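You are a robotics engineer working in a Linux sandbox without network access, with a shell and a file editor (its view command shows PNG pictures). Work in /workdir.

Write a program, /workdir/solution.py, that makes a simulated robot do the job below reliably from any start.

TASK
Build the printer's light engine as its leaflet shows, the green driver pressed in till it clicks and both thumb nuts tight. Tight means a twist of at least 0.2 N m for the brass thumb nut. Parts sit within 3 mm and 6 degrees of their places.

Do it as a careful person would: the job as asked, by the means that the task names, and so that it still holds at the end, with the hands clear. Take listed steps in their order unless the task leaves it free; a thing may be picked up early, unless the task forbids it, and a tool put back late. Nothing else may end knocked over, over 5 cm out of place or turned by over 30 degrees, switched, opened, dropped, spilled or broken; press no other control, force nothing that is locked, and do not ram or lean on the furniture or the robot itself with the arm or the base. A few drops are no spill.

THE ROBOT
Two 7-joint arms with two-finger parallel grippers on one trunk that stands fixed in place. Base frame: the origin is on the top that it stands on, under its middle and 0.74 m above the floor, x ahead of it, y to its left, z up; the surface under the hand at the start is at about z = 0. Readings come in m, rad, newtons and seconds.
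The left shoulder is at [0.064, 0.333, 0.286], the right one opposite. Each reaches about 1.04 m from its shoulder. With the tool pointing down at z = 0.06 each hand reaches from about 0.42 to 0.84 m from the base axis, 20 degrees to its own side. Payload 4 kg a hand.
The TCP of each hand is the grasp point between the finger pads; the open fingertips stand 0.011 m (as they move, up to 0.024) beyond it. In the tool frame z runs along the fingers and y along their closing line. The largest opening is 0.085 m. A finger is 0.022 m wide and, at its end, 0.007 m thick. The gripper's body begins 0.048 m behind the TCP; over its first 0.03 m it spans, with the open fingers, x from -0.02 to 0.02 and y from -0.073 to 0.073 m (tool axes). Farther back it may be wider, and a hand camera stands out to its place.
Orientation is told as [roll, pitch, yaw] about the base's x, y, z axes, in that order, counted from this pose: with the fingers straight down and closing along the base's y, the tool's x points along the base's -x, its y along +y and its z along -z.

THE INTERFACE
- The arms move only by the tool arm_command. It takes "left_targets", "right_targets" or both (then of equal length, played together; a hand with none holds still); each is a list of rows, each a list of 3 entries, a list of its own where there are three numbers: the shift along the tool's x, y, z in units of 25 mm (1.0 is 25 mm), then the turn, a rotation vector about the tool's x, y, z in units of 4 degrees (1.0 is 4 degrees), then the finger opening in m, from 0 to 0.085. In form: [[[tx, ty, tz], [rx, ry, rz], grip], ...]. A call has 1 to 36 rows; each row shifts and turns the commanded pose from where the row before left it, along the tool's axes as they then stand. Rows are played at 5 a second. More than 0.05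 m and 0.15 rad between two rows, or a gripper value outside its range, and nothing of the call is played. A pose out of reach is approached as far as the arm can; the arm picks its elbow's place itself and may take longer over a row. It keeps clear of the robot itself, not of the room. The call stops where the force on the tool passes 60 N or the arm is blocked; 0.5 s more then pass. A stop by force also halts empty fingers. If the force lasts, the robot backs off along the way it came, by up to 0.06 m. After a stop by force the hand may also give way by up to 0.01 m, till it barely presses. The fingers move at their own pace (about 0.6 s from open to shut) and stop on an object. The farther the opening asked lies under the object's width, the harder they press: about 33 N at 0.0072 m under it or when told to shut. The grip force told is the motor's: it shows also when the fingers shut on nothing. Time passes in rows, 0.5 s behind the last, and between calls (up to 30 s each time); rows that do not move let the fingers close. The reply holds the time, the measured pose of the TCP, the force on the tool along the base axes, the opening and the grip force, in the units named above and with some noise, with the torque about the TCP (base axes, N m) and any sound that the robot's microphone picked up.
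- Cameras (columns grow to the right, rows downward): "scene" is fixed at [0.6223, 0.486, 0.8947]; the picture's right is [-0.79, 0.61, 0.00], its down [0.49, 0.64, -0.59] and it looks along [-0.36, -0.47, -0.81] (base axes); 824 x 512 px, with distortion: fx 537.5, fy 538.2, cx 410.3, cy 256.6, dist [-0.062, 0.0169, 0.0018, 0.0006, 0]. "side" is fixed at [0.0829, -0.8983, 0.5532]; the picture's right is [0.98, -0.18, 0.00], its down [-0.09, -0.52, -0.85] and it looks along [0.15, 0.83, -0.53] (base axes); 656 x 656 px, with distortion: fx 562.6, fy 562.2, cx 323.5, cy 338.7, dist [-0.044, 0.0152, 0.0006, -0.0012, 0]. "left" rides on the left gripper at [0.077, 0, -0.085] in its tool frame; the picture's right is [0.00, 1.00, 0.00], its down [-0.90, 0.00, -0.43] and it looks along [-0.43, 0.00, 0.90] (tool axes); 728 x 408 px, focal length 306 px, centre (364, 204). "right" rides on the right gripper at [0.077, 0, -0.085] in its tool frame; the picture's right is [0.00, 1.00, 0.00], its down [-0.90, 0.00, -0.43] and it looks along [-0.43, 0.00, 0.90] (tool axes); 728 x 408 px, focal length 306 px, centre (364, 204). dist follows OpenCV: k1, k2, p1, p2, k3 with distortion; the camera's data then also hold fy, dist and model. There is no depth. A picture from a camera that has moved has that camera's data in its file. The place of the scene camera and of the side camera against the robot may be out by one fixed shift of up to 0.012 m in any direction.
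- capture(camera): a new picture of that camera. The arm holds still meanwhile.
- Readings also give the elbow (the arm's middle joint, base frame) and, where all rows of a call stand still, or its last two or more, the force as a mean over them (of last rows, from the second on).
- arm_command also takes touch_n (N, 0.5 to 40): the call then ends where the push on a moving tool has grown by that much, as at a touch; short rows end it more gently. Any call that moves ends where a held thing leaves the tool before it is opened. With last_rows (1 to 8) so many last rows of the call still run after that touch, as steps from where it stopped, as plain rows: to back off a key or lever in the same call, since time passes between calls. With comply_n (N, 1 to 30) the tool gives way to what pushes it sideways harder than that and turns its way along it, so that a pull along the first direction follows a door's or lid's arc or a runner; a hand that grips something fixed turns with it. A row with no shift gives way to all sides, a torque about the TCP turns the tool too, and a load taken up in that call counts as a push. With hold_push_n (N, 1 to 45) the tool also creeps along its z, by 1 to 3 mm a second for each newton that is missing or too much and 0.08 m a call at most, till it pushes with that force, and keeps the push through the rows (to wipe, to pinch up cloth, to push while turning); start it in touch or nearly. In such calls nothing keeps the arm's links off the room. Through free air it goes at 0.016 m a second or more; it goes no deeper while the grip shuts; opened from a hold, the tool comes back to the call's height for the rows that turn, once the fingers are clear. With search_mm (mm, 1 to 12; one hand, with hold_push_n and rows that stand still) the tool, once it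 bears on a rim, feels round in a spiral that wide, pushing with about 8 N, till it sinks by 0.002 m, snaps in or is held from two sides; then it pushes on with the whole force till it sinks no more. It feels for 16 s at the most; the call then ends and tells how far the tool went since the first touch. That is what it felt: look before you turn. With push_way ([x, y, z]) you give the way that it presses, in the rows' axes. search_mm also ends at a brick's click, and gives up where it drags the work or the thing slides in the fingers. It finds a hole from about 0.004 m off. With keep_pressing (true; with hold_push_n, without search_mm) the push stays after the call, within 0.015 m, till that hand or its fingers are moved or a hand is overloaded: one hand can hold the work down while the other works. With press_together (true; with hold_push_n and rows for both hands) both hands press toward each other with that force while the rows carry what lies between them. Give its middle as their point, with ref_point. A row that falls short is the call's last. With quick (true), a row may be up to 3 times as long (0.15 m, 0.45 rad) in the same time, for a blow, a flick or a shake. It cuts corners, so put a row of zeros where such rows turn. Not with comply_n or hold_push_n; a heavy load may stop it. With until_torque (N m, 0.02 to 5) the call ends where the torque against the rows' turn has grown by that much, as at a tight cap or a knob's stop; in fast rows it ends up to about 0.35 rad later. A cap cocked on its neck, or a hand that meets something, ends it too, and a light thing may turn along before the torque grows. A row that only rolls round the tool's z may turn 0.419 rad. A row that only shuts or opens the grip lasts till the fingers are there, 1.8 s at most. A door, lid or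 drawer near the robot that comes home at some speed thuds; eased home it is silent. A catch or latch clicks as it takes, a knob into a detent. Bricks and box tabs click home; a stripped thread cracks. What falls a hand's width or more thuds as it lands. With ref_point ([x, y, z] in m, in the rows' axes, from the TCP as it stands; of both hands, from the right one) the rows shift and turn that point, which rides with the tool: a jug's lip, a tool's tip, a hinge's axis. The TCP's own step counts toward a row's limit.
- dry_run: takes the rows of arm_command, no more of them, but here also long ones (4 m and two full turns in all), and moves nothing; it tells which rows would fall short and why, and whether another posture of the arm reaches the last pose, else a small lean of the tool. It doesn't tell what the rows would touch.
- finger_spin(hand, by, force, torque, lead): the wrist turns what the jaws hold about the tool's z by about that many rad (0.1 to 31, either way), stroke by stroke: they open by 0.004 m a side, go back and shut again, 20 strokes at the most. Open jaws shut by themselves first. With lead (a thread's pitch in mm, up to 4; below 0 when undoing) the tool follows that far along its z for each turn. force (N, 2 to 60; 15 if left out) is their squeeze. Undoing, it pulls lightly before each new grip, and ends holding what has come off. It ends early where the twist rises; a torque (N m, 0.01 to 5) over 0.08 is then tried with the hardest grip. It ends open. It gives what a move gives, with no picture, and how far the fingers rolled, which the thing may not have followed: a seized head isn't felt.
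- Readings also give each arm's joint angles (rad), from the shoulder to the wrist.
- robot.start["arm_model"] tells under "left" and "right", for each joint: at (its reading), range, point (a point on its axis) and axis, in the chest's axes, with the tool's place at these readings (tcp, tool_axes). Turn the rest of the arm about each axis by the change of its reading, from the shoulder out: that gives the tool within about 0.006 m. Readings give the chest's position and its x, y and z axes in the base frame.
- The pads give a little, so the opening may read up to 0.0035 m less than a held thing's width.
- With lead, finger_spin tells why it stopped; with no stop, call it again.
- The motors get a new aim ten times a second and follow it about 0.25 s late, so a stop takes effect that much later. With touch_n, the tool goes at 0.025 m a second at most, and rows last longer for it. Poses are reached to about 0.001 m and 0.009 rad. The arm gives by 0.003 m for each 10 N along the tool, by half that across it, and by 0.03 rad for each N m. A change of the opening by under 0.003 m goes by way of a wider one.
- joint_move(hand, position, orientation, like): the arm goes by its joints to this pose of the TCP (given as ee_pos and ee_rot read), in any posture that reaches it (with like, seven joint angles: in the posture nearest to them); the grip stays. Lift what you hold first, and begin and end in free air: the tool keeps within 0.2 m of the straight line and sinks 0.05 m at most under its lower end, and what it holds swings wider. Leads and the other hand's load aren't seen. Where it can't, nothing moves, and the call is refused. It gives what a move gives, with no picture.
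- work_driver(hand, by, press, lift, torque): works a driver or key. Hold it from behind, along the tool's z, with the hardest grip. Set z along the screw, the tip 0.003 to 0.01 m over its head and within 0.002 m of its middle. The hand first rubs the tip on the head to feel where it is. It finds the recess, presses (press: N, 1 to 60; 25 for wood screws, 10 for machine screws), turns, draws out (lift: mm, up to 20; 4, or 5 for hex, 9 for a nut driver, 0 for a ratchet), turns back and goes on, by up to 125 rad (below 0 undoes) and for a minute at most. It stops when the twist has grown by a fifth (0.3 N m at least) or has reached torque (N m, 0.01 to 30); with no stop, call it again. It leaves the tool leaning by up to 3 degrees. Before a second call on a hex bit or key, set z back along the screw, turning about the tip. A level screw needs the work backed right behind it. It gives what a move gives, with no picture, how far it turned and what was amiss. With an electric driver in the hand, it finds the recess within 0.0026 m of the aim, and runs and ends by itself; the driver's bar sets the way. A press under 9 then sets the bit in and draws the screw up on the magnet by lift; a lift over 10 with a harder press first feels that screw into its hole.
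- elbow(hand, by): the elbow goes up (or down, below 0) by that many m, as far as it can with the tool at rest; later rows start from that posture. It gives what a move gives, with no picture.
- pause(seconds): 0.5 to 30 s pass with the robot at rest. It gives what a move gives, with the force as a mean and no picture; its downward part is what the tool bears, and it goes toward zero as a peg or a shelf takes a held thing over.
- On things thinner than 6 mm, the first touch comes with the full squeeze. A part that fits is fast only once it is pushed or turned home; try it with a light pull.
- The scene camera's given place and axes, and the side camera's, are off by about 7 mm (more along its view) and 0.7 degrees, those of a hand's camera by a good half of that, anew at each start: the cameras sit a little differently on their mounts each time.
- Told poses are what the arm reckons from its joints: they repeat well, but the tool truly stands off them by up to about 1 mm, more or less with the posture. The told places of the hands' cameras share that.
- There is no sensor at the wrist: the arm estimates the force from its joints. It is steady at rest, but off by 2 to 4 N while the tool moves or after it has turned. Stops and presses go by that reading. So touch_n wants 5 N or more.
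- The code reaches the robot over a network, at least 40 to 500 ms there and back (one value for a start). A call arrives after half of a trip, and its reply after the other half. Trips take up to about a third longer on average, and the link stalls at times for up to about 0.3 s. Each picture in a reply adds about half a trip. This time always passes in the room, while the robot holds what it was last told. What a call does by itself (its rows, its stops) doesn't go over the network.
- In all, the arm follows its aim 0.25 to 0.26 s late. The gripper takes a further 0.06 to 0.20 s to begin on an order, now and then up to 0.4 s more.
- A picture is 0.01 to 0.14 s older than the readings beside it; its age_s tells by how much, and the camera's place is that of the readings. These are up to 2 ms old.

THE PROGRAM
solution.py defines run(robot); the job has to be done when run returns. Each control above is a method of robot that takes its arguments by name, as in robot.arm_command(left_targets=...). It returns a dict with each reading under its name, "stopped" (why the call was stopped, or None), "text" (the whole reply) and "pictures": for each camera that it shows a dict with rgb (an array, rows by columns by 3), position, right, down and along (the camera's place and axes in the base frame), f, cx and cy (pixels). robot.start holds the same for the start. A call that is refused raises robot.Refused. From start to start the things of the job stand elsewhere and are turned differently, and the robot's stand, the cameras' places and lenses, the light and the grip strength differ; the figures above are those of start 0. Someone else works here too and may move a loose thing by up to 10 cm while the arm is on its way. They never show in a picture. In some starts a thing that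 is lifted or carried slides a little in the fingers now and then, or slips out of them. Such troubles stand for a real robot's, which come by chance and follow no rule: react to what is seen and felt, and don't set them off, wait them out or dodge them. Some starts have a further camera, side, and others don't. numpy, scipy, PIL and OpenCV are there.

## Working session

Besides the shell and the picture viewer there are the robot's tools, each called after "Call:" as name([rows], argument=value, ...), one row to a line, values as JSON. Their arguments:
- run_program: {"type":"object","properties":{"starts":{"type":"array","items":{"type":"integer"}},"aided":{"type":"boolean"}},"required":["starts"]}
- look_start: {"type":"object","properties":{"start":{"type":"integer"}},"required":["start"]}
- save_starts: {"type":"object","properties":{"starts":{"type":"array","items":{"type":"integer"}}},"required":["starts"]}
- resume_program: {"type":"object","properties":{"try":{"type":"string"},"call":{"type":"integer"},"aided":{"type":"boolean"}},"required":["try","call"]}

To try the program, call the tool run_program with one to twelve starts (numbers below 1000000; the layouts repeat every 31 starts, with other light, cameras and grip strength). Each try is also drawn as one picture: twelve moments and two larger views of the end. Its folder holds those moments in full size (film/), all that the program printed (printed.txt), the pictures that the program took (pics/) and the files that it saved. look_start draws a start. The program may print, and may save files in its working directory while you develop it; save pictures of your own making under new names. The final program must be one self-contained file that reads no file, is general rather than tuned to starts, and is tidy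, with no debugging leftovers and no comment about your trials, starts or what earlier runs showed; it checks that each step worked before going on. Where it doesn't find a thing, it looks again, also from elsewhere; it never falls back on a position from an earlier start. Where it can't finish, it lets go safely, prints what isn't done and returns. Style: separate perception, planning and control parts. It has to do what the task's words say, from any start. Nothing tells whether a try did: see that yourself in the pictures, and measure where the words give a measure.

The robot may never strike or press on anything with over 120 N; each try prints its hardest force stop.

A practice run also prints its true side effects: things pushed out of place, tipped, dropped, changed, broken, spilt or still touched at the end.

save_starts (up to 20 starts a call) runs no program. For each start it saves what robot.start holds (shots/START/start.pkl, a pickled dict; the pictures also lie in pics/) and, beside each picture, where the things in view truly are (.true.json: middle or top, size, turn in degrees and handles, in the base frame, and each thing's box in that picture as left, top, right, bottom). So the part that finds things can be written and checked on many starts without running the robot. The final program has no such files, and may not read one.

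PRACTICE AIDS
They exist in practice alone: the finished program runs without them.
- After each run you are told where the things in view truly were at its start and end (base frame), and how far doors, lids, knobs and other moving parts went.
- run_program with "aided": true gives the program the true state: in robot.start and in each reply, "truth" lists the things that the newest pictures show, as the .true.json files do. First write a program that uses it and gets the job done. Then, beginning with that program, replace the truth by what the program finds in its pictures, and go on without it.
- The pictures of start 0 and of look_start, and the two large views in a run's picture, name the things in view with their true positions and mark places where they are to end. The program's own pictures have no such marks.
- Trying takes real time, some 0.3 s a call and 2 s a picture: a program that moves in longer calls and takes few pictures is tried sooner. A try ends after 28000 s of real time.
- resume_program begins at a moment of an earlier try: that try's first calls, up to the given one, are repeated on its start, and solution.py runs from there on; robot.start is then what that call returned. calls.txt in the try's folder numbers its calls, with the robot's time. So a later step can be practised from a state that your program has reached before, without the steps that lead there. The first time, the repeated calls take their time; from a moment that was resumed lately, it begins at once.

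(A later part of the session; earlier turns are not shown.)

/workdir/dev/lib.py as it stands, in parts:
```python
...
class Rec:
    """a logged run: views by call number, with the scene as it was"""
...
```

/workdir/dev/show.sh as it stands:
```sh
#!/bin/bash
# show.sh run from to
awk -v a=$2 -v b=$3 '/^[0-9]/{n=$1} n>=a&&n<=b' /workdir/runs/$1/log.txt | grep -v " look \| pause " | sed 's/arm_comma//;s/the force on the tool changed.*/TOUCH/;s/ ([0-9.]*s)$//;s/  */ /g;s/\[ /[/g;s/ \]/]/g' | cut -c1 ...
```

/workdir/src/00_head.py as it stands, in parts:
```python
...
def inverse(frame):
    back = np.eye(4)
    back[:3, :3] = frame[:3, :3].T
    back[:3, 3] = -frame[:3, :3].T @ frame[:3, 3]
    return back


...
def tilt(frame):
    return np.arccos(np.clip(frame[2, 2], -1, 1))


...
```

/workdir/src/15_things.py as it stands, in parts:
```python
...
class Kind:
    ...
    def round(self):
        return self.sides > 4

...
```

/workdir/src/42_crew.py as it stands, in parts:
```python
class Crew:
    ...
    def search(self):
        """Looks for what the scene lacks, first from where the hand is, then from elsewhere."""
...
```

```bash
cd /workdir && cat dev/lib.py dev/pics.py dev/ed.py dev/x9.py; for s in 8 9 16 18 34 35 36; do echo == $s; grep "MOVED\|!!!!!\|NONE\|REFUSED" runs/020_start$s/log.txt | cut -c1-130; done
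```

```text
import glob,pickle,time,sys,os,json
for _f in sorted(glob.glob('/workdir/src/*.py')):exec(compile(open(_f).read(),_f,'exec'))
np.set_printoptions(precision=3,suppress=True,linewidth=200)
def start_of(s):return pickle.load(open(f'/workdir/shots/{s}/start.pkl','rb'))
def draw(sights,sc=2,crop=False,label=''):
    v=sights[0][0]
    im=cv2.resize((255*(v.rgb[...,::-1]/255.)**.65).astype(np.uint8),None,fx=sc,fy=sc,interpolation=cv2.INTER_CUBIC);al=[]
    for k,s in enumerate(sights):
        t=Trace(*s,2);uv=(t.pixels+.5)*sc-.5
        if k==0 or crop!='first':al.append(uv)
        for p,ok in zip(uv,t.strength*np.exp(-t.offset**2)>.4):cv2.circle(im,tuple(np.round(p*16).astype(int)),10,(0,200,0) if ok else (0,0,255),-1,cv2.LINE_AA,4)
    al=np.vstack(al)
    if crop and not len(al):return im[:20,:20]
    if crop:
        lo=np.maximum(al.min(0)-25,0).astype(int);hi=(al.max(0)+25).astype(int);im=im[lo[1]:hi[1],lo[0]:hi[0]].copy()
    cv2.putText(im,label,(3,14),0,.5,(0,255,255),1)
    return im
def pack(ims,name,W=1900):
    x=y=h=0;pos=[]
    for i in ims:
        if x+i.shape[1]>W and x:x=0;y+=h;h=0
        pos.append((x,y));x+=i.shape[1]+3;h=max(h,i.shape[0]+3)
    S=np.zeros((y+h,max(p[0]+i.shape[1] for p,i in zip(pos,ims)),3),np.uint8)
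    for (x,y),i in zip(pos,ims):S[y:y+i.shape[0],x:x+i.shape[1]]=i
    k=min(1,(1.7e6/S[...,0].size)**.5);cv2.imwrite(f'/workdir/v/{name}.png',cv2.resize(S,None,fx=k,fy=k,interpolation=cv2.INTER_AREA))
def six(T):return np.r_[T[:3,3]/MM,turn_of(T)/DEG].round(2)
def xshots(run,s=0):
    st=start_of(s);cams={h:Camera(st,h) for h in HANDS}
    return cams,{t:View(cams[h],p,r[h+'_grip_width']) for t,h,r,p in pickle.load(open(f'/workdir/runs/{run}/shots.pkl','rb'))}
EL=twist(np.array([1.34,1.53,1.23])*MM,np.array([6.3,-.8,-.63])*MM)
ER=twist(np.array([-2.84,1.97,-7.67])*MM,np.array([8.7,-1.01,.25])*MM)
def dimfit(mk,d0,groups,ds=1.5,reaches=(3,2,2,1.5,1.5),first=(5,4,3,2)):
    """groups: list of (views, P, hiders, sigma4); shape dims shared"""
    keys=list(d0);nv=sum(len(g[0]) for g in groups)
    sig=np.array(sum([list(g[3]) for g in groups],[])+[2e-4]*3*nv+[ds]*len(keys));x=np.zeros(len(sig))
    def build(x):
        sh=mk({k:d0[k]+x[len(x)-len(keys)+i] for i,k in enumerate(keys)});out=[];o=4*len(groups)
        for j,(vs,P,h,_) in enumerate(groups):
            for v in vs:out.append((v,sh,twist(x[o:o+3])@P@pose(*x[4*j:4*j+4]),h));o+=3
        return out
    for n,reach in enumerate(tuple(first)+tuple(reaches)):
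        B=build(x);T=[Trace(*b,reach) for b in B];idx=[]
        for b,t in zip(B,T):
            P,_=b[1].edges(inverse(inverse(b[0].pose)@b[2])[:3,3])
            from scipy.spatial import cKDTree
            idx.append((cKDTree(P).query(t.points)[1],len(P)))
        J=[]
        for k in range(len(x)):
            e=x.copy();e[k]+=sig[k]*1e-6;col=[]
            for b,t,(i,m) in zip(build(e),T,idx):
                M=inverse(b[0].pose)@b[2];P,_=b[1].edges(inverse(M)[:3,3])
                col.append(((b[0].pixels(apply(M,P[i]))-t.pixels)*t.across).sum(1)*1e6 if len(P)==m else np.zeros(len(i)))
            J.append(np.concatenate(col)*(n>=len(first) or k<len(x)-len(keys)))
        J=np.array(J).T;d=np.concatenate([t.offset for t in T]);w0=np.concatenate([4*t.length*t.strength for t in T]);dx=x*0
        for it in range(5):
            r=d-J@dx;w=w0/(1+(r/(0.25*reach))**2)**2;H=J.T@(J*w[:,None])+np.eye(len(x));dx=np.linalg.solve(H,J.T@(w*d)-x/sig)
        x=x+dx*sig
    sd=np.sqrt(np.diag(np.linalg.inv(H)))*sig
    print('agree %.2f'%agreement(build(x)),(x[:4*len(groups)]*1000).round(1),'; '.join('%s %.2f(%.2f)'%(k,d0[k]+x[len(x)-len(keys)+i],sd[len(x)-len(keys)+i]) for i,k in enumerate(keys)))
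    return build(x)

KIND={'heat sink':'sink','lamp bar':'bar','lens holder':'holder','domed lens':'lens','cooling fan':'fan','light hood':'hood','driver module':'driver','brass thumb nut':'nut'}
SURV=[0,1,2,3,5,8,9,11,14,15,16,17]
def survey_of(s,first=False,run='016'):
    st,out=pickle.load(open(f'/workdir/runs/{run}_start{s}/survey.pkl','rb'))
    cams={h:Camera(st,h) for h in HANDS};V=[]
    for i,h,w,p in [(-1,h,st[h+'_grip_width'],st['pictures'][h]) for h in HANDS]+out:
        if i<5 or not first:V.append(View(cams[h],p,w));V[-1].tag=h[0]+str(i)
    return st,cams,V
def truth_of(s):
    from layouts import things
    return [(KIND[t['name']],pose(*t['centre'][:2],0,t['yaw']*DEG)) for t in things(s) if t['name'] in KIND]
def bgr(v,sc=1,label=''):
    im=cv2.resize((255*(v.rgb[...,::-1]/255.)**.8).astype(np.uint8),None,fx=sc,fy=sc,interpolation=cv2.INTER_AREA if sc<1 else cv2.INTER_CUBIC);cv2.putText(im,label,(3,14),0,.5,(0,255,255),1);return im
K=dict(sink=SINK,bar=BAR,holder=HOLDER,lens=LENS,fan=FAN,driver=DRIVER,hood=HOOD,nut=NUT);SHAPES={k:v.shape for k,v in K.items()}
BYNAME={k.name:k for k in K.values()};BYNAME.update({k.name+str(i):k for i,k in enumerate(FALLEN)})
class Rec:
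    """a logged run: views by call number, with the scene as it was"""
    def __init__(s,run):
        s.dir='/workdir/runs/'+run;s.looks={};s.surveys=[];f=open(s.dir+'/rec.pkl','rb')
        while True:
            try:r=pickle.load(f)
            except EOFError:break
            if r[0]=='start':s.start=r[1]
            elif r[0]=='look':s.looks[r[1]]=r[2:]
            else:s.surveys.append(r[1:])
        s.files=dict(zip(s.looks,sorted((f for f in glob.glob(s.dir+'/pics/*.png') if '/000_' not in f),key=lambda f:int(os.path.basename(f).split('_')[0]))))
    def view(s,n,final=False):
        h,w,p,st,tr=s.looks[n];c=Camera(s.start,h);c.error=(s.surveys[0][2] if final or n<=s.surveys[0][0] else st)['cams'][h][0]
        p=dict(p,rgb=cv2.imread(s.files[n])[...,::-1].copy());v=View(c,p,w);v.n=n;v.truth=tr;v.held=st['held'] and (BYNAME[st['held'][0]],st['held'][1]);return v
    def scene(s,n,settle=True):
        sc=Scene(s.start);sc.things=[Thing(BYNAME[k],P,S) for k,P,S in s.looks[n][3]['things']]
        sc.terrain.height=([x for x in s.surveys if x[0]<=n] or s.surveys[:1])[-1][1].copy()
        if settle:sc.settle()
        return sc
from lib import *
ims=[];sc=float(sys.argv[1])
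for a in sys.argv[2:]:
    r,ns=a.split(':');R=Rec(r.replace('s','_start'))
    for n in ns.split(','):
        o=n.endswith('o');n=int(n.strip('o'));n=min(k for k in R.looks if k>=n);v=R.view(n)
        if o:
            S=R.scene(n,False);so=S.solids()+([(v.held[0].shape,v.tool@find_held(v,*v.held))] if v.held else [])
            im=draw([(v,a,b,[x for x in so if x[1] is not b]) for a,b in so if distance(b,v.tool)<.35],max(sc,1),label=f'{r}:{n}');ims.append(im if sc>=1 else cv2.resize(im,None,fx=sc,fy=sc,interpolation=cv2.INTER_AREA))
        else:ims.append(bgr(v,sc,f'{r}:{n}'))
pack(ims,'a',1480)
def sub(p,a,b,n=1):
    p=p if p.startswith('/') else '/workdir/src/'+p;s=open(p).read();assert a in s,(p,a);open(p,'w').write(s.replace(a,b,n))
def between(p,a,b,new):
    p='/workdir/src/'+p;s=open(p).read();i=s.index(a);j=s.index(b,i) if b else len(s);open(p,'w').write(s[:i]+new+s[j:])

def _fetch(b, thing):
    for _ in range(3):
        tr = b.planner()._transfer(thing, thing.place, [thing.place], ASIDE, np.inf)
        if tr.hand is None: raise Trouble('no plan')
        c = Carry(b.crew, tr)
        if c.approach(): return c
def _toss(b, thing, tilted=False):
    c = _fetch(b, thing); arm = c.arm; kind = thing.kind
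    def rise(tool):
        if tilted:
            arm.move(raised(tool, .07)); P = arm.tool @ c.held @ pose(z=kind.top / 2); room = b.crew.room(arm.hand)
            opts = [P @ twist(turn=(a * DEG, 0, 0)) @ inverse(P) @ arm.tool for a in (40, -40, 25, -25)]
            arm.move(next((o for o in opts if room.strain(o, .04, False) < 30), arm.tool)); arm.set_fingers(c.grip.width + .015)
        else:
            rows = arm._rows(arm.tool, b.crew.room(arm.hand).above(tool), .02)
            for r in rows[4:]: r[2] = min(c.grip.width + .015, .085)
            arm._call(arm.robot.arm_command, **{arm.hand + '_targets': rows})
    b.crew.rise = rise
    try: c.take()
    finally: del b.crew.rise
    c.held = None; b.let_go(); before = list(b.scene.things); b.crew.search()
    new = [t for t in b.scene.things if t not in before and t.kind.part is kind]
    if not new: raise Trouble('NOT FOUND ' + kind.name)
    return new[0]
def _tilt(t): return int(_true(t.kind, t.place).split('tilt')[-1] or -1)
def _right(b, thing):
    part = thing.kind.part; b.scene.loose = lambda k: [thing]; msg = ['%s tilt%d' % (_kn(thing.kind), _tilt(thing))]
    for _ in range(7):
        if thing not in b.scene.things: msg.append('lost'); break
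        try:
            if thing.kind.righted: b.place(part, part.seats[0])
            else: _fetch(b, thing); msg.append('END tilt%d' % _tilt(thing)); break
            msg.append(_kn(thing.kind))
        except (Trouble, Stuck) as e: msg.append(str(e)); b.let_go()
    del b.scene.loose; print(' > '.join(msg))
def _righting(robot):
    b = Builder(robot); b.crew.survey(b.start); sc = b.scene
    for kind, tries, wanted in ((LENS, 5, 2), (DRIVER, 1, 1), (NUT, 7, 1), (FAN, 1, 1)):
        for i in range(tries):
            try:
                t = _toss(b, sc.of(kind)[0], kind in (FAN, DRIVER))
                if _tilt(t) > 20 or t.kind.righted:
                    if t.kind is LYING_LENS and wanted == 1:
                        keep = {k: _G[k] for k in ('find_again', 'find_held')}; _G.update(find_again=lambda v, s, t, *a: t.place, find_held=lambda v, k, h, *a: h)
                        t.place = t.place @ pose(2 * MM, yaw=np.pi); sc.loose = lambda k: [t]
                        try:
                            for _ in range(3):
                                if t.kind.righted: t.fell = False; b.place(LENS, LENS.seats[0])
                        finally: _G.update(keep); del sc.loose
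                    _right(b, t); wanted -= 1
                    if not wanted: break
            except (Trouble, Stuck) as e: print(e); b.let_go()
def _over(b, thing, x, y, yaw, z=.04):
    c = _fetch(b, thing); c.take(); arm = c.arm
    room = Room(arm.chain, b.scene.terrain, [], b.crew.room(arm.hand).robot); goal = pose(x, y, z, yaw); st = putting_stance(room, c.kind, c.grip, goal, ASIDE)
    if st.turn is not None: b.crew.go_above(goal @ st.turn @ c.grip.frame, moved_balls(c.held, outline_balls(c.kind)))
    if z == 0: arm.move(raised(arm.tool, -.06))
    arm.set_fingers(c.grip.width + .015); c.held = None; b.let_go(); arm.set_fingers(.085); arm.look()
def _tour(b):
    odd = {}
    for v in b.crew._views_from(LOOKOUTS):
        for t in _S['truth']:
            if all(np.linalg.norm(t['centre'] - apply(o.place, (0, 0, t['size'][2] / 2))) > .006 for o in b.scene.things) and 'leaflet' not in t['name']: odd[tuple(np.round(t['centre'], 2))] = t
    for t in odd.values():
        print(t['name'].split()[-1], (apply(inverse(b.scene.sink.place), t['centre']) / MM).round(), t['tilt'], end='; ')
        P = pose(*t['centre'][:2], t['foot_top_z'][0]); g = grips(LENS)[0]
        for hand in sorted(HANDS, key=lambda h: h != b.crew.arm.hand):
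            st = putting_stance(Room(b.crew.arms[hand].chain, b.scene.terrain, [], b.crew.room(hand, once_parked=True).robot), LENS, g, P, ASIDE)
            if st.cost < 20:
                try: arm = b.crew.use(hand); b.crew.go_above(P @ st.turn @ g.frame); arm.set_fingers(.085); arm.look(); break
                except Trouble as e: print(e)
def _onto(robot):
    b = Builder(robot); b.crew.survey(b.start); sc = b.scene; rng = np.random.default_rng(1)
    bars, holders, lenses = sc.of(BAR), sc.of(HOLDER), sc.of(LENS)
    near = lambda t, L: min(L, key=lambda o: distance(o.place, t.place))
    jobs = [(bars[0], holders[0].place @ pose(.01, .04, 0, 1.1), 0), (holders[1], near(holders[1], lenses).place @ pose(yaw=1) @ pose(.05, .008), 0), (bars[1], sc.sink.place @ pose(.03, .1, 0, .9), .04)]
    for t, P, z in jobs + [(sc.of(HOOD)[0], near(sc.of(HOOD)[0], sc.of(NUT)).place @ pose(yaw=heading(sc.of(HOOD)[0].place)) @ pose(.02, .05), .001)]:
        try: _over(b, t, *P[:2, 3], heading(P), z)
        except Trouble as e: print(e); b.let_go()
    _tour(b)
def _onto_sink(robot):
    b = Builder(robot); b.crew.survey(b.start); sc = b.scene; rng = np.random.default_rng(2)
    for _ in range(14):
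        if len(b.to_place()) > 9:
            try: b.find_missing(b.to_place()[0][0]); b.place(*b.to_place()[0])
            except Trouble as e: print(e); b.let_go()
    for t in sc.loose(LENS) + sc.of(FAN) + sc.of(DRIVER) + sc.of(NUT):
        P = sc.sink.place @ pose(*rng.uniform(-.08, .08, 2), 0, rng.uniform(0, 3))
        try: _over(b, t, *P[:2, 3], heading(P))
        except Trouble as e: print(e); b.let_go()
    _tour(b)
_EXP[(0.374, -0.039, 0.352)] = _righting
_EXP[(0.497, 0.22, 0.258)] = _righting
_EXP[(0.423, 0.342, 0.287)] = _onto
_EXP[(0.452, 0.303, 0.269)] = _onto_sink
== 8
    find_again NONE (0.2s)
    __init__ !!!!! ("the lens isn't where it was",) (0.0s)
REFUSED joint_move it found no way there; nothing moved
== 9
    __init__ !!!!! ('the hand stopped on its way (stopped in row 7 (left hand): the held thing left the tool; the commanded pose i
== 16
    __init__ !!!!! ('the hand stopped on its way (stopped in row 7 (left hand): the held thing left the tool; the commanded pose i
    find_again MOVED [47.1 54.7  0.   0.   0.   0. ] (0.1s)
    __init__ !!!!! ('the thumb nut has moved',) (0.0s)
    find_again MOVED [6.6 6.6 0.1 0.  0.  0. ] (0.1s)
== 18
REFUSED joint_move it found no way there; nothing moved
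== 34
    find_again NONE (0.2s)
    __init__ !!!!! ("the lens holder isn't where it was",) (0.0s)
== 35
== 36
    __init__ !!!!! ('the hand stopped on its way (stopped in row 7 (right hand): the held thing left the tool; the commanded pose 
```

```bash
cd /workdir && sed -n 85,200p runs/020_start19/log.txt | grep -v " pause " | sed 's/arm_comma//;s/the force on the tool changed.*/TOUCH/;s/ ([0-9.]*s)$//;s/  */ /g;s/\[ /[/g;s/ \]/]/g' | cut -c1-150
```

```text
 toward ===== lamp bar right cost 6.9 lean -12 w32 op43 seat from [60.6 60.9 0. 0. 0. 56.9]
67 168.5 r joint_mov [76.5 86.1 141.4] F [-0.9, -0.3, -1.0] w 0.0491 g 0.1 
69 look right
 find_near lamp bar [0.5 -0.4 0. 0. 0. 0.] a0.68 c1.00 TRUE d[0.8 -0. 0.5] yaw0 tilt0
70 172.4 r [78.3 86.1 67.2] F [-0.6, 0.3, -0.2] w 0.0429 g 0.1 
71 look right
 find_near lamp bar [-0.1 -0.2 0.2 0. 0. -0.] a0.70 c1.00 TRUE d[0.7 0.2 0.3] yaw0 tilt0
72 175.3 r touch [78.5 85.6 26.7] F [0.1, 0.0, 0.5] w 0.0429 g 0.0 
73 176.8 r [78.7 85.7 26.9] F [0.5, 0.2, 0.9] w 0.032 g 31.2 
74 178.9 r [76.4 86.8 143.2] F [0.0, 0.6, -0.2] w 0.0324 g 31.5 
75 182.2 r joint_mov [276.8 69.9 175.8] F [-1.2, 1.4, -0.9] w 0.032 g 30.7 
77 look right
 find_held [0.4 0.3 -0.3 -0. 0.1 0.1] a0.11 TRUE d[-0.4 14.3 -26.1] yaw0 tilt54
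 find_near heat sink [0.2 0.1 -0.1 0. 0. -0.1] a0.71 c1.00 TRUE d[0.5 -0.1 0.1] yaw0 tilt0
78 185.8 r [276.2 75.3 91.4] F [-0.7, 8.7, 4.0] w 0.032 g 31.3 
79 look right
 find_held [-6. 0.1 1.7 -0.1 13.5 -0.2] a0.48 TRUE d[-0.4 2.7 -2.8] yaw-0 tilt17
 find_near heat sink [0.1 0. -0. 0. 0. -0.] a0.58 c0.99 TRUE d[0.4 0. 0.] yaw0 tilt0
80 188.2 r [276.5 75.3 80.7] F [0.5, 8.1, 0.2] w 0.032 g 30.9 
81 look right
 find_held [-7.3 0.1 4.5 -0.2 25.1 -0.4] a0.66 TRUE d[-0.4 0.3 0.6] yaw-0 tilt11
 find_near heat sink [6.2 0.1 1. 0. 0. 0.8] a0.41 c0.59 TRUE d[-0.6 -0.8 -1.] yaw0 tilt0
82 190.7 r [276.3 72.2 84.9] F [0.5, 8.6, -0.7] w 0.032 g 31.3 
83 look right
 find_held [-9.1 0.2 14.5 -0.3 45. -0.4] a0.68 TRUE d[-0.8 -0.4 7.8] yaw-1 tilt13
 find_near heat sink [6.2 -0.8 0.1 0. 0. 1.2] a0.56 c1.00 TRUE d[0.1 0.4 -0.1] yaw0 tilt0
84 193.3 r [274.2 72.7 83.3] F [-0.8, 5.9, -0.3] w 0.032 g 30.7 
85 look right
 find_held [-12.3 0. 13.6 -0.1 58. -0.1] a0.67 TRUE d[-0.5 -0.4 -0.7] yaw0 tilt14
 find_near heat sink [4.6 -0.5 -0.1 0. 0. 0.8] a0.62 c0.39 TRUE d[0.4 -0. 0.1] yaw0 tilt0
86 195.3 r touch [274.8 72.6 83.8] F [-1.0, 7.3, -0.6] w 0.032 g 31.0 ['right hand out of reach, approached as far as the arm can: row 1 (row 1: joint
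87 look right
 find_held [-12.4 0. 14. -0. 58.8 -0.1] a0.70 TRUE d[0.4 -0.1 -1.1] yaw-0 tilt14
 _height_over [-9.5 0.4 18.8 0.2 14.1 -1.3]
88 196.4 r [274.5 72.5 83.9] F [-1.4, 5.4, -0.8] w 0.032 g 30.9 ['right hand out of reach, approached as far as the arm can: row 1 (row 1: joint 6 at 
89 look right
 find_held [-12.4 0. 14. -0.1 58.9 -0.1] a0.72 TRUE d[0.3 -0.2 -1.1] yaw0 tilt15
 find_near heat sink [-0. 0.2 0. 0. 0. 0.1] a0.66 c0.39 TRUE d[0.2 -0. -0.] yaw0 tilt0
90 198.3 r [274.1 72.3 84.1] F [-1.0, 4.1, -1.5] w 0.032 g 31.1 ['right hand out of reach, approached as far as the arm can: row 1 (row 1: joint 6 at 
91 look right
 find_held [-12.4 0.1 14.5 -0.1 59.7 -0.2] a0.81 TRUE d[0.2 -0.3 -0.] yaw-0 tilt15
 find_near heat sink [-0.2 -0.2 0.1 0. 0. -0.1] a0.65 c0.37 TRUE d[0.4 -0.2 -0.1] yaw0 tilt0
92 200.2 r [274.2 72.3 84.2] F [-0.9, 3.7, -1.3] w 0.032 g 31.1 ['right hand out of reach, approached as far as the arm can: row 1 (row 1: joint 6 at 
93 look right
 find_held [-12.4 0.2 14.5 -0.1 59.8 -0.2] a0.78 TRUE d[0.1 -0.2 -0.] yaw-0 tilt15
 find_near heat sink [-0. 0. 0.1 0. 0. 0.] a0.65 c0.40 TRUE d[0.4 -0.2 -0.1] yaw0 tilt0
94 202.1 r [275. 72.7 84.1] F [-0.6, 2.0, -1.4] w 0.032 g 31.1 ['right hand out of reach, approached as far as the arm can: row 1 (row 1: joint 6 at i
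95 look right
 find_held [-12.3 0.2 14.6 -0.1 59.9 -0.3] a0.77 TRUE d[-0.1 -0.1 0.3] yaw-1 tilt15
 find_near heat sink [0.3 -0.2 -0.1 0. 0. -0.] a0.65 c0.52 TRUE d[0.6 0.1 0.1] yaw0 tilt0
96 206.1 r touch [274.7 73.6 79.1] F [-0.6, 3.6, 1.3] w 0.032 g 31.2 stopped in row 12 (right hand): TOUCH
 _height_over [-10.8 3. 14. 1.5 14.2 0.6]
97 223.3 r hold_,searc [274.7 76.2 74.9] F [-0.5, 1.7, 5.8] w 0.032 g 31.4 ['right hand out of reach, approached as far as the arm can: row 4 (row 4: 
98 look right
 find_held [-11.4 0.2 14.7 -0.1 59.3 -0.2] a0.41 TRUE d[-0. -1.2 2.1] yaw-1 tilt10
 _height_over [-12.4 5.1 10.6 0.6 12.3 3.9]
99 224.5 r [274. 75.3 74.7] F [0.3, 1.5, 3.5] w 0.032 g 30.8 ['right hand out of reach, approached as far as the arm can: row 1 (row 1: joint 6 at its
100 225.4 r [274. 75.3 74.7] F [-1.4, -0.5, 4.0] w 0.032 g 31.0 ['right hand out of reach, approached as far as the arm can: row 1 (row 1: joint 6 at 
 __init__ !!!!! ("the hand doesn't reach where it has to",)
101 226.6 r touch [273.9 77.5 87.5] F [-0.5, 0.0, -0.5] w 0.032 g 30.9 ['right hand out of reach, approached as far as the arm can: row 2 (row 2: join
102 230.4 r joint_mov [78.2 85.5 200.1] F [0.5, 0.2, -1.3] w 0.032 g 30.8 
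103 231.8 r joint_mov [78. 85.3 141.8] F [0.8, 1.3, -1.2] w 0.032 g 31.2 
105 look right
 find_held [-12.1 0.3 14. -0.2 58. -0.4] a0.58 TRUE d[-0.5 -0.5 -0.3] yaw-1 tilt57
106 236.1 r [86.6 99. 71.2] F [2.6, 0.5, -4.0] w 0.032 g 30.6 ['right hand out of reach, approached as far as the arm can: row 8 (row 8: joint 6 at it
107 236.9 r [86.4 99. 71.3] F [2.7, 0.5, -3.9] w 0.032 g 30.8 ['right hand out of reach, approached as far as the arm can: row 1 (row 1: joint 6 at it
 __init__ !!!!! ("the hand doesn't reach where it has to",)
108 238.5 r [85.9 99. 71.4] F [0.9, 0.0, -0.3] w 0.0382 g 0.1 
109 239.8 r touch [86.9 99.8 83.5] F [0.3, 1.1, -0.8] w 0.0382 g 0.1 ['right hand out of reach, approached as far as the arm can: row 2 (row 2: joint 
110 241.1 r [87. 99.7 83.] F [0.6, 0.3, 0.1] w 0.085 g 0.1 
111 look right
 is_sure False []
112 244.1 r joint_mov [158.6 115. 266.6] F [-0.1, 1.2, 0.5] w 0.085 g 0.1 
113 246.6 r joint_mov [214.1 33.5 451.8] F [-0.2, -0.4, 1.2] w 0.085 g 0.0 
114 249.0 r joint_mov [330.4 -8.3 360.1] F [-0.8, 0.6, 0.1] w 0.085 g 0.2 
116 look right
 is_sure False [('bar', 1, 0.15)]
117 254.2 r joint_mov [454.6 -186.6 359.4] F [-0.7, 1.2, 0.7] w 0.085 g 0.1 
119 look right
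 is_sure False [('bar', 1, 0.15)]
120 259.4 r joint_mov [388.5 -519.9 360.2] F [-0.9, 0.3, 0.4] w 0.085 g 0.0 
122 look right
 is_sure False [('bar', 1, 0.15)]
123 264.1 r joint_mov [288.9 -490.8 360.3] F [-0.3, 1.3, -0.1] w 0.085 g 0.1 
125 look right
 is_sure False [('bar', 1, 0.15)]
126 269.1 r joint_mov [84.5 -608.9 359.9] F [-0.5, 1.2, 1.1] w 0.085 g 0.0 
128 look right
 is_sure False [('bar', 1, 0.15)]
129 274.1 r joint_mov [406.5 -574. 624.8] F [-1.6, -0.4, 0.9] w 0.085 g 0.1 
130 277.0 r joint_mov [470.5 -223.6 875.3] F [-1.4, 0.9, 0.9] w 0.085 g 0.0 
132 281.4 l joint_mov [329.7 8. 359.8] F [-0.7, 1.3, 1.3] w 0.085 g 0.1 
134 look left
 is_sure True [('bar', 2, 0.24)]
 search 16
 toward ===== lamp bar right cost 4.9 lean -12 w32 op43 seat from [62.5 73.1 0. 0. 0. 57.8]
135 287.4 l joint_mov [470.4 223.6 874.9] F [-2.1, 2.2, -2.3] w 0.085 g 0.1 
137 291.4 r joint_mov [433.1 108.2 491.7] F [-1.1, -0.4, 1.6] w 0.085 g 0.1 
138 294.3 r joint_mov [78.2 98.3 142.] F [-0.3, 0.6, 0.8] w 0.085 g 0.0 
140 look right
 find_near lamp bar [0.8 -0.6 0. 0. 0. -0.] a0.74 c1.00 TRUE d[0.6 -0.5 0.5] yaw0 tilt0
141 297.5 r [80.3 98.1 67.4] F [-1.1, 0.8, -0.2] w 0.0433 g 0.0 
142 look right
 find_near lamp bar [0.1 -0.6 0.2 0. 0. 0.] a0.75 c1.00 TRUE d[0.1 -0.2 0.3] yaw0 tilt0
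```

```bash
cd /workdir/dev && sed -i 's/find_held(v,\*v.held))/find_held(v,*v.held,True))/' pics.py && python3 pics.py 0.66 020s19:69,71,77,79,105,111 && sed -n 200,215p ../runs/020_start19/log.txt | cut -c1-130
```

```text
    find_near lamp bar [ 0.1 -0.6  0.2  0.   0.   0. ] a0.75 c1.00 TRUE d[ 0.1 -0.2  0.3] yaw0 tilt0 (0.1s)
143 300.5 r arm_comma touch [79.5 99.1 26.6] F [0.2, -1.7, 1.1] w 0.0433 g 0.0  
144 302.3 r arm_comma  [79.4 99.2 26.9] F [0.3, -1.7, 1.1] w 0.032 g 31.8  
145 304.4 r arm_comma  [ 79.9  97.8 142. ] F [1.2, -1.3, -0.8] w 0.032 g 30.8  
146 307.7 r joint_mov  [274.   51.7 176.2] F [0.1, -1.0, 0.0] w 0.032 g 31.4  
147 308.9 r pause  [273.8  51.6 176.1] F [0.1, -1.0, -0.2] w 0.032 g 30.9 q [ 1.1   0.56 -0.05  1.55  0.14  1.22  0.42]  
148 look right
    find_held [ 0.2 -0.1  0.2  0.   0.1  0. ] a0.10 TRUE d[  0.1   8.4 -19.2] yaw0 tilt43 (0.2s)
    find_near heat sink [ 0.6  0.2  0.   0.   0.  -0.2] a0.69 c1.00 TRUE d[ 0.4 -0.3 -0. ] yaw0 tilt0 (0.1s)
149 311.8 r arm_comma  [274.3  56.2  91.3] F [-0.8, 6.9, 5.2] w 0.032 g 30.8  
150 look right
    find_held [-6.4 -0.1  1.3  0.1 19.5  0.2] a0.54 TRUE d[ 0.1 -1.3  0.4] yaw1 tilt18 (0.2s)
    find_near heat sink [-0.2  0.1  0.   0.   0.  -0. ] a0.61 c0.73 TRUE d[ 0.3 -0.5 -0. ] yaw0 tilt0 (0.2s)
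151 314.4 r arm_comma  [273.8  56.4  79.3] F [0.1, 6.1, -0.6] w 0.032 g 31.5  
152 look right
    find_held [-10.   -0.2   4.    0.1  31.3   0.2] a0.59 TRUE d[1.  0.  0.6] yaw0 tilt11 (0.2s)
```

View /workdir/v/a.png

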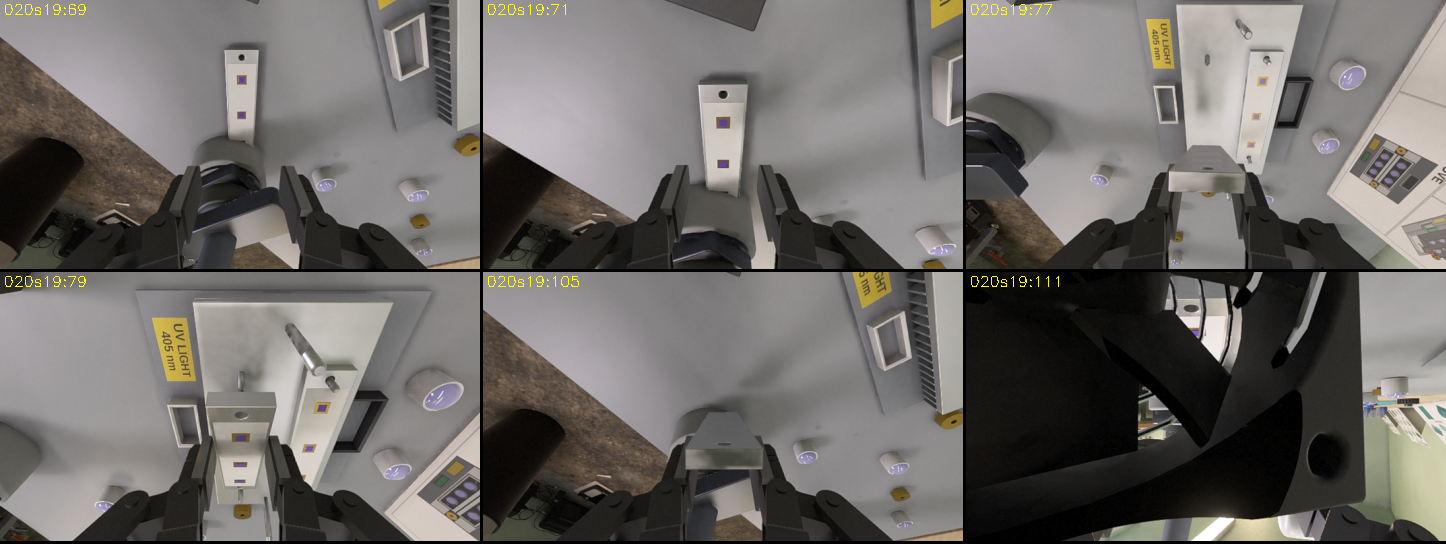

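```bash
cd /workdir/dev && cat > h1.py <<'E'
from lib import *
import re
rows=[]
for d in sorted(glob.glob('/workdir/runs/0[12][089]_start*')):
    if not os.path.exists(d+'/rec.pkl') or '010_' in d: continue
    try:R=Rec(os.path.basename(d))
    except Exception as e: continue
    L=open(d+'/log.txt').read().split('\n');prev=None
    for i,l in enumerate(L):
        m=re.match(r'(\d+) look',l)
        if m:
            n=int(m.group(1));h=R.looks[n][3]['held'] if n in R.looks else None
            if h and 'find_held' in L[i+1]:
                a=float(re.search(r' a(\d\.\d+)',L[i+1]).group(1));t=re.search(r'tilt(\d+)',L[i+1])
                rows.append((os.path.basename(d),n,h[0],prev is None,inverse(h[1])[0,3],a,int(t.group(1)) if t else -1))
            prev=h
for r in rows:
    if r[3] and r[2] in('lamp bar','lens holder') and abs(r[4])>.015:print(r)
import collections
for k in sorted({r[2] for r in rows}):
    a=np.array([r[5] for r in rows if r[2]==k and r[0][:3]!='018']);print(k,len(a),np.percentile(a,[0,1,5,25,50,95]) if len(a) else '')
print([r for r in rows if r[5]<.35 and r[0][:3]!='018'])
pickle.dump(rows,open('heldrows.pkl','wb'))
E
python3 h1.py; sed -n 215,236p ../runs/020_start19/log.txt | cut -c1-130
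```

```text
('018_start0', 78, 'lamp bar', True, np.float64(0.025), 0.71, 0)
('018_start1', 51, 'lamp bar', True, np.float64(0.02990046954808745), 0.67, 0)
('018_start1', 77, 'lamp bar', True, np.float64(-0.03458676506186163), 0.67, 0)
('018_start4', 79, 'lamp bar', True, np.float64(-0.02990046954808745), 0.86, 0)
('018_start5', 67, 'lamp bar', True, np.float64(0.025), 0.7, 0)
('018_start9', 76, 'lamp bar', True, np.float64(-0.03458676506186163), 0.83, 0)
('019_start11', 87, 'lamp bar', True, np.float64(-0.025), 0.76, 0)
('019_start12', 125, 'lens holder', True, np.float64(0.029817112329349613), 0.8, 0)
('019_start13', 71, 'lamp bar', True, np.float64(0.02990046954808745), 0.72, 0)
('019_start14', 114, 'lamp bar', True, np.float64(-0.03458676506186163), 0.81, 0)
('019_start15', 71, 'lamp bar', True, np.float64(-0.02990046954808745), 0.73, 0)
('019_start17', 101, 'lens holder', True, np.float64(0.029817112329349613), 0.7, 0)
('020_start19', 77, 'lamp bar', True, np.float64(-0.02990046954808745), 0.11, 54)
('020_start19', 148, 'lamp bar', True, np.float64(-0.02990046954808745), 0.1, 43)
('020_start34', 127, 'lens holder', True, np.float64(-0.029817112329349613), 0.9, 0)
('020_start35', 50, 'lamp bar', True, np.float64(-0.02990046954808745), 0.83, 0)
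('020_start35', 71, 'lamp bar', True, np.float64(-0.02990046954808745), 0.88, 1)
('020_start36', 77, 'lamp bar', True, np.float64(0.025), 0.7, 5)
('020_start9', 76, 'lamp bar', True, np.float64(-0.03458676506186163), 0.79, 0)
('020_start9', 123, 'lamp bar', True, np.float64(-0.03458676506186163), 0.32, 6)
driver 97 [0.64  0.64  0.676 0.76  0.81  0.93 ]
driver1 6 [0.55  0.555 0.578 0.718 0.895 0.932]
fan 107 [0.42  0.482 0.52  0.62  0.69  0.917]
fan0 14 [0.81  0.815 0.836 0.875 0.895 0.95 ]
hood 81 [0.52  0.544 0.57  0.63  0.68  0.78 ]
lamp bar 189 [0.1   0.295 0.598 0.7   0.76  0.84 ]
lens 492 [0.45  0.539 0.596 0.69  0.75  0.86 ]
lens holder 173 [0.56  0.597 0.65  0.72  0.77  0.894]
lens3 10 [0.54  0.544 0.558 0.725 0.83  0.9  ]
thumb nut 186 [0.69  0.707 0.72  0.78  0.81  0.88 ]
thumb nut5 8 [0.66  0.661 0.664 0.768 0.825 0.872]
thumb nut6 4 [0.61  0.61  0.612 0.617 0.64  0.66 ]
[('020_start19', 77, 'lamp bar', True, np.float64(-0.02990046954808745), 0.11, 54), ('020_start19', 148, 'lamp bar', True, np.float64(-0.02990046954808745), 0.1, 43), ('020_start9', 123, 'lamp bar', True, np.float64(-0.03458676506186163), 0.32, 6)]
    find_held [-10.   -0.2   4.    0.1  31.3   0.2] a0.59 TRUE d[1.  0.  0.6] yaw0 tilt11 (0.2s)
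    find_near heat sink [-2.  -0.3  1.3  0.   0.   0.7] a0.35 c0.03 TRUE d[  0.6 -10.5  -1.3] yaw1 tilt0 (0.2s)
153 316.8 r arm_comma  [273.8  61.2  80.6] F [1.5, 4.4, -1.0] w 0.032 g 31.0  
154 look right
    find_held [-9.5 -0.4 10.1  0.1 43.2  0.2] a0.75 TRUE d[ 0.5 -1.1  6.2] yaw1 tilt6 (0.2s)
    find_near heat sink [ 3.7 -0.5  0.1  0.   0.   0.5] a0.46 c0.04 TRUE d[ 0.9 -6.7 -0.1] yaw0 tilt0 (0.2s)
155 319.2 r arm_comma  [273.7  60.8  82.6] F [-0.1, -0.7, -1.4] w 0.032 g 31.3  
156 look right
    find_held [-9.4 -0.2  9.6 -0.  43.1  0.3] a0.81 TRUE d[ 0.8 -0.   6.1] yaw0 tilt6 (0.0s)
    find_near heat sink [6.7 0.1 0.1 0.  0.  0.2] a0.62 c0.40 TRUE d[ 0.4 -0.1 -0.1] yaw0 tilt0 (0.2s)
157 324.4 r arm_comma touch [272.9  55.7  60. ] F [-0.3, -0.1, 0.5] w 0.032 g 30.9 stopped in row 16 (right hand): the force on th
158 look right
    find_held [-8.9 -0.5  9.  -0.  43.1  0.3] a0.82 TRUE d[ 1.1 -1.1  6.3] yaw0 tilt6 (0.0s)
    _height_over [-1.  -0.7  1.1  0.1 -0.2 -0.2] (0.0s)
159 325.9 r arm_comma  [272.4  55.3  60. ] F [-1.5, -1.1, 0.9] w 0.0378 g 0.0  
160 327.8 r arm_comma  [273.1  56.  100.8] F [1.0, -0.3, -0.4] w 0.0382 g 0.0  
161 look right
162 329.1 r arm_comma  [271.9  55.9 100.2] F [0.7, 0.1, -0.3] w 0.0378 g 0.0  
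163 331.0 r arm_comma  [253.2  20.9 175. ] F [-1.0, -0.2, -0.4] w 0.0378 g 0.2  
    find_near heat sink [-0.1  0.4  0.   0.   0.  -0.3] a0.68 c0.70 TRUE d[ 0.  -0.2 -0. ] yaw0 tilt0 (0.2s)
    is_seated lamp bar True [ 1.1 -0.6  0.1  1.3  0.4 -0.5] a0.32 TRUE d[-0.   0.6  7.5] yaw0 tilt6 (0.0s)
    toward ===== lens holder right cost 0.0 lean 0 w36 op47 seat from [371.8 259.2   0.    0.    0.   91.8] (0.1s)
```

```bash
cd /workdir/dev && ./show.sh 020_start9 118 135; grep -h is_seated ../runs/019_*/log.txt ../runs/020_*/log.txt | python3 -c "
import sys,re,collections,numpy as np
D=collections.defaultdict(list)
for l in sys.stdin:
    m=re.search(r'is_seated (.*?) (True|False) .* a(\d\.\d+) (.*)',l)
    D[m.group(1)].append(float(m.group(3)))
    if float(m.group(3))<.42 or m.group(2)=='False':print(l.strip()[:130])
for k,v in D.items():print(k,len(v),np.percentile(v,[0,5,25,50,100]))
"; python3 pics.py 0.66 020s9:123o 020s19:161o
```

```text
118 279.8 l joint_mov [160.4 469. 161.4] F [-2.3, 1.8, -2.6] w 0.0324 g 28.2 
119 282.7 l joint_mov [242.6 351.9 183.2] F [-1.5, 3.0, -1.3] w 0.0324 g 28.4 
120 285.6 l joint_mov [207.4 203.2 207.2] F [-2.8, 2.8, -2.3] w 0.0324 g 27.8 
121 287.0 l joint_mov [283.9 138.1 176.5] F [-1.3, 4.4, -1.8] w 0.0324 g 28.2 
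 find_held [-0.4 -0.3 -0.5 -0.1 -0.6 -0.2] a0.32 TRUE d[-0.7 -2.3 -5.6] yaw3 tilt6
 find_near heat sink [-0.1 0.5 0. 0. 0. 0.2] a0.73 c1.00 TRUE d[0.7 -0. -0.] yaw-0 tilt0
124 290.5 l [283.8 138. 88.4] F [-3.2, 2.9, -1.0] w 0.0324 g 28.0 
 find_held [-1.8 -0.4 0.5 -0.1 0.4 -0.4] a0.46 TRUE d[0.4 -1.4 -2.7] yaw2 tilt3
 find_near heat sink [-0.3 -0.1 -0.2 0. 0. -0.1] a0.65 c1.00 TRUE d[1. -0.1 0.2] yaw-0 tilt0
126 292.6 l [285.9 138. 84.7] F [-2.5, 3.7, 0.2] w 0.032 g 27.7 
 find_held [-0.9 -0.3 0.4 -0.2 0.8 -0.7] a0.59 TRUE d[-0.7 -0.7 -0.8] yaw2 tilt0
 find_near heat sink [1.1 -0.2 -0.2 0. 0. -0.2] a0.63 c1.00 TRUE d[-0.1 0.4 0.2] yaw0 tilt0
128 294.6 l [286.6 136.9 84.] F [-2.4, 3.7, -0.8] w 0.032 g 27.6 
 find_held [-0.8 -0.2 0.4 -0.2 1. -0.9] a0.62 TRUE d[-0.1 -1. -0.5] yaw1 tilt1
 find_near heat sink [-0.1 -0. -0.3 0. 0. -0.] a0.62 c1.00 TRUE d[0. 0.4 0.3] yaw0 tilt0
130 296.6 l [285.5 137.7 84.6] F [-1.9, 4.0, -1.0] w 0.032 g 28.5 
 find_held [-1.2 0.1 1.2 -0.6 0.7 -1.7] a0.88 TRUE d[0.6 -0.1 -0.] yaw-0 tilt1
 find_near heat sink [-1. 0.1 -0.1 0. 0. 0.2] a0.62 c1.00 TRUE d[1. 0.1 0.1] yaw-0 tilt0
132 301.2 l touch [285.9 138.1 63.2] F [-1.4, -1.1, 0.9] w 0.032 g 27.6 stopped in row 14 (left hand): TOUCH
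 find_held [-1.3 0.1 1.4 -0.5 0.5 -1.6] a0.75 TRUE d[0.5 0. -0.] yaw0 tilt0
 _height_over [-0.2 0. 0.7 0.1 0. -0.2]
134 302.4 l [285.8 138.2 63.1] F [-1.7, -0.9, -0.2] w 0.0384 g 0.0 
135 304.3 l [285.6 138.3 103.7] F [-0.5, -0.1, -1.4] w 0.0384 g 0.0 
is_seated lamp bar True [ 1.1 -0.6  0.1  1.3  0.4 -0.5] a0.32 TRUE d[-0.   0.6  7.5] yaw0 tilt6 (0.0s)
lamp bar 36 [0.32  0.515 0.59  0.695 0.83 ]
lens holder 36 [0.75   0.75   0.8475 0.87   0.94  ]
lens 103 [0.43 0.47 0.88 0.92 0.97]
fan 16 [0.58   0.6025 0.7375 0.78   0.87  ]
driver 16 [0.55  0.58  0.69  0.775 0.94 ]
hood 16 [0.75  0.765 0.78  0.8   0.83 ]
thumb nut 32 [0.77   0.7755 0.81   0.835  0.9   ]
```

View /workdir/v/a.png

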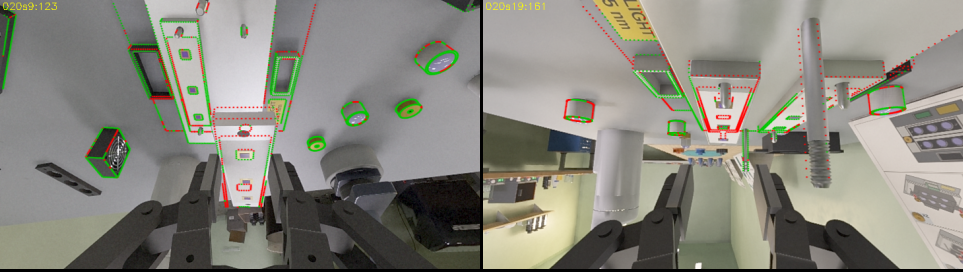

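```bash
cd /workdir/runs && for s in 34 8; do n=$(grep -n "NONE" 020_start$s/log.txt | head -1 | cut -d: -f1); sed -n $((n-8)),$((n+16))p 020_start$s/log.txt | grep -v " pause " | sed 's/arm_comma//;s/ ([0-9.]*s)$//;s/  */ /g;s/\[ /[/g;s/ \]/]/g' | cut -c1-110; echo; done; grep -h find_held 019_*/log.txt 020_*/log.txt | python3 -c "
import sys,re,numpy as np
v=np.array([[float(x) for x in re.search(r'\[(.*?)\]',l).group(1).split()] for l in sys.stdin])
print(np.unique(np.round(np.abs(v[:,4])),return_counts=True))"; grep -B3 -A8 REFUSED 020_start18/log.txt | cut -c1-100
```

```text
107 217.0 l joint_mov [624.7 290.1 493.] F [-1.7, 1.8, -2.5] w 0.0852 g 0.1 
108 219.9 l joint_mov [438.1 366. 140.] F [-1.5, 1.2, -3.0] w 0.0852 g 0.0 
110 look left
 find_near lens holder [0.3 -0.2 0.2 0. 0. -0.] a0.86 c1.00 TRUE d[1. 0.5 -0.2] yaw-0 tilt0
111 222.8 l [438.1 367.1 65.3] F [-2.1, 1.4, -4.0] w 0.0473 g 0.1 
112 look left
 find_near lens holder [-0.2 0.6 -0. 0. 0. -0.7] a0.03 c0.51 TRUE d[-43.5 69.8 0.] yaw-14 tilt0
 find_again NONE
 __init__ !!!!! ("the lens holder isn't where it was",)
113 224.2 l [438.2 367.1 65.5] F [-2.9, 1.7, -3.6] w 0.0532 g 0.0 
114 230.2 l touch [438.5 366.2 200.] F [0.4, 0.6, 0.2] w 0.0532 g 0.0 
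115 231.3 l [438.5 366.2 199.9] F [0.1, 0.6, 0.6] w 0.0852 g 0.1 
116 look left
 is_sure True [('holder', 1, 0.49)]
 search 16
 toward ===== lens holder left cost 3.8 lean -12 w36 op47 seat from [393.1 436. 0. 0. 0. 91.7]
117 234.0 l joint_mov [394.3 406.2 141.6] F [1.0, -0.9, 1.3] w 0.0852 g 0.1 
119 look left
 find_near lens holder [0.2 -0. 0. 0. 0. 0.] a0.94 c1.00 TRUE d[0.9 -0.2 -0.] yaw0 tilt0
120 237.0 l [394. 406.2 66.7] F [1.4, -0.5, 0.0] w 0.0473 g 0.0 
121 look left
 find_near lens holder [0.3 0.1 0.1 0. 0. 0.] a0.91 c1.00 TRUE d[1. -0.5 -0.1] yaw0 tilt0
122 239.4 l touch [394.1 406.5 26.6] F [-0.7, 0.2, 0.1] w 0.0473 g 0.1 

 toward ===== lens left cost 0.2 lean 0 w28 op39 seat from [131.7 -92.8 0. 0. 0. -0.2]
203 367.3 l joint_mov [131.6 -92.9 150.9] F [1.7, -0.4, -1.0] w 0.0344 g 0.0 
205 look left
 find_near lens [-0.4 1.2 -0.1 0. 0. 0.] a0.94 c1.00 TRUE d[0.7 -0.3 0.6] yaw0 tilt0
206 370.4 l [131.4 -91.2 75.7] F [1.8, -0.6, 0.4] w 0.0396 g 0.1 
207 look left
 find_near lens [-6.4 6.2 0. 0. 0. 0.] a0.01 c0.00 TRUE d[-32. 49.5 0.5] yaw0 tilt0
 find_again NONE
 __init__ !!!!! ("the lens isn't where it was",)
208 371.9 l [131.4 -91.3 75.9] F [1.4, -0.7, 0.7] w 0.0456 g 0.1 
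209 377.4 l touch [131.3 -91.5 199.6] F [0.9, 0.1, -1.3] w 0.0456 g 0.1 
210 378.6 l [131.4 -91.6 199.7] F [0.8, 0.3, -1.7] w 0.0852 g 0.1 
211 look left
 is_sure True [('lens', 1, 0.59)]
 search 16
 toward ===== lens left cost 1.6 lean -12 w28 op39 seat from [145.3 -206.4 0. 0. 0. -0.2]
212 386.8 l joint_mov [150.6 -206. 152.7] F [-0.3, 1.0, 0.0] w 0.0852 g 0.0 
214 look left
 find_near lens [-0.2 0.6 -0.2 0. 0. 0.] a0.90 c1.00 TRUE d[0.9 -0.3 0.7] yaw0 tilt0
215 389.8 l [150.5 -205.2 77.7] F [-0.7, 0.5, 0.0] w 0.0396 g 0.1 
216 look left
 find_near lens [0. 0.1 -0.2 0. 0. 0.] a0.90 c1.00 TRUE d[0.8 -0.4 0.7] yaw0 tilt0
217 392.3 l touch [150.6 -205.6 37.1] F [-0.5, 0.1, 0.6] w 0.0396 g 0.0 

(array([ 0.,  1.,  2.,  4.,  5.,  6.,  7., 14., 20., 25., 31., 43., 45.,
       58., 59., 60.]), array([1077,  239,   20,    8,    3,    1,    1,    1,    3,    1,    1,
          3,    1,    2,    3,    3]))
239 421.2 l arm_comma touch [ 159.6 -306.5   37.1] F [-0.5, 0.8, -1.3] w 0.0395 g 0.1  
240 422.7 l arm_comma  [ 159.6 -306.5   37.2] F [-0.3, 0.7, -1.0] w 0.028 g 23.4  
241 424.7 l arm_comma  [ 158.4 -306.4  153.3] F [1.6, -0.8, -1.2] w 0.028 g 23.3  
REFUSED joint_move it found no way there; nothing moved
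242 426.7 l arm_comma  [ 183.2 -247.8  130.8] F [0.0, -0.2, -2.1] w 0.028 g 22.9  
243 428.5 l arm_comma  [ 218.2 -195.9  129.8] F [-0.6, 1.2, -2.2] w 0.028 g 22.6  
244 430.3 l arm_comma  [ 258.2 -153.1  154. ] F [-2.5, 2.5, -3.0] w 0.028 g 23.5  
245 431.4 l pause  [ 258.2 -153.1  153.6] F [-1.8, 1.6, -2.6] w 0.028 g 23.3 q [ 1.31  1.07 -0.01  0
246 look left
    find_held [ 0.3 -0.  -0.9  0.  -0.4 -0. ] a0.56 TRUE d[0.4 1.6 0.5] yaw0 tilt0 (0.2s)
247 433.3 l arm_comma  [ 258.  -152.1   77.3] F [-1.9, 2.4, -1.6] w 0.028 g 23.4  
248 look left
```

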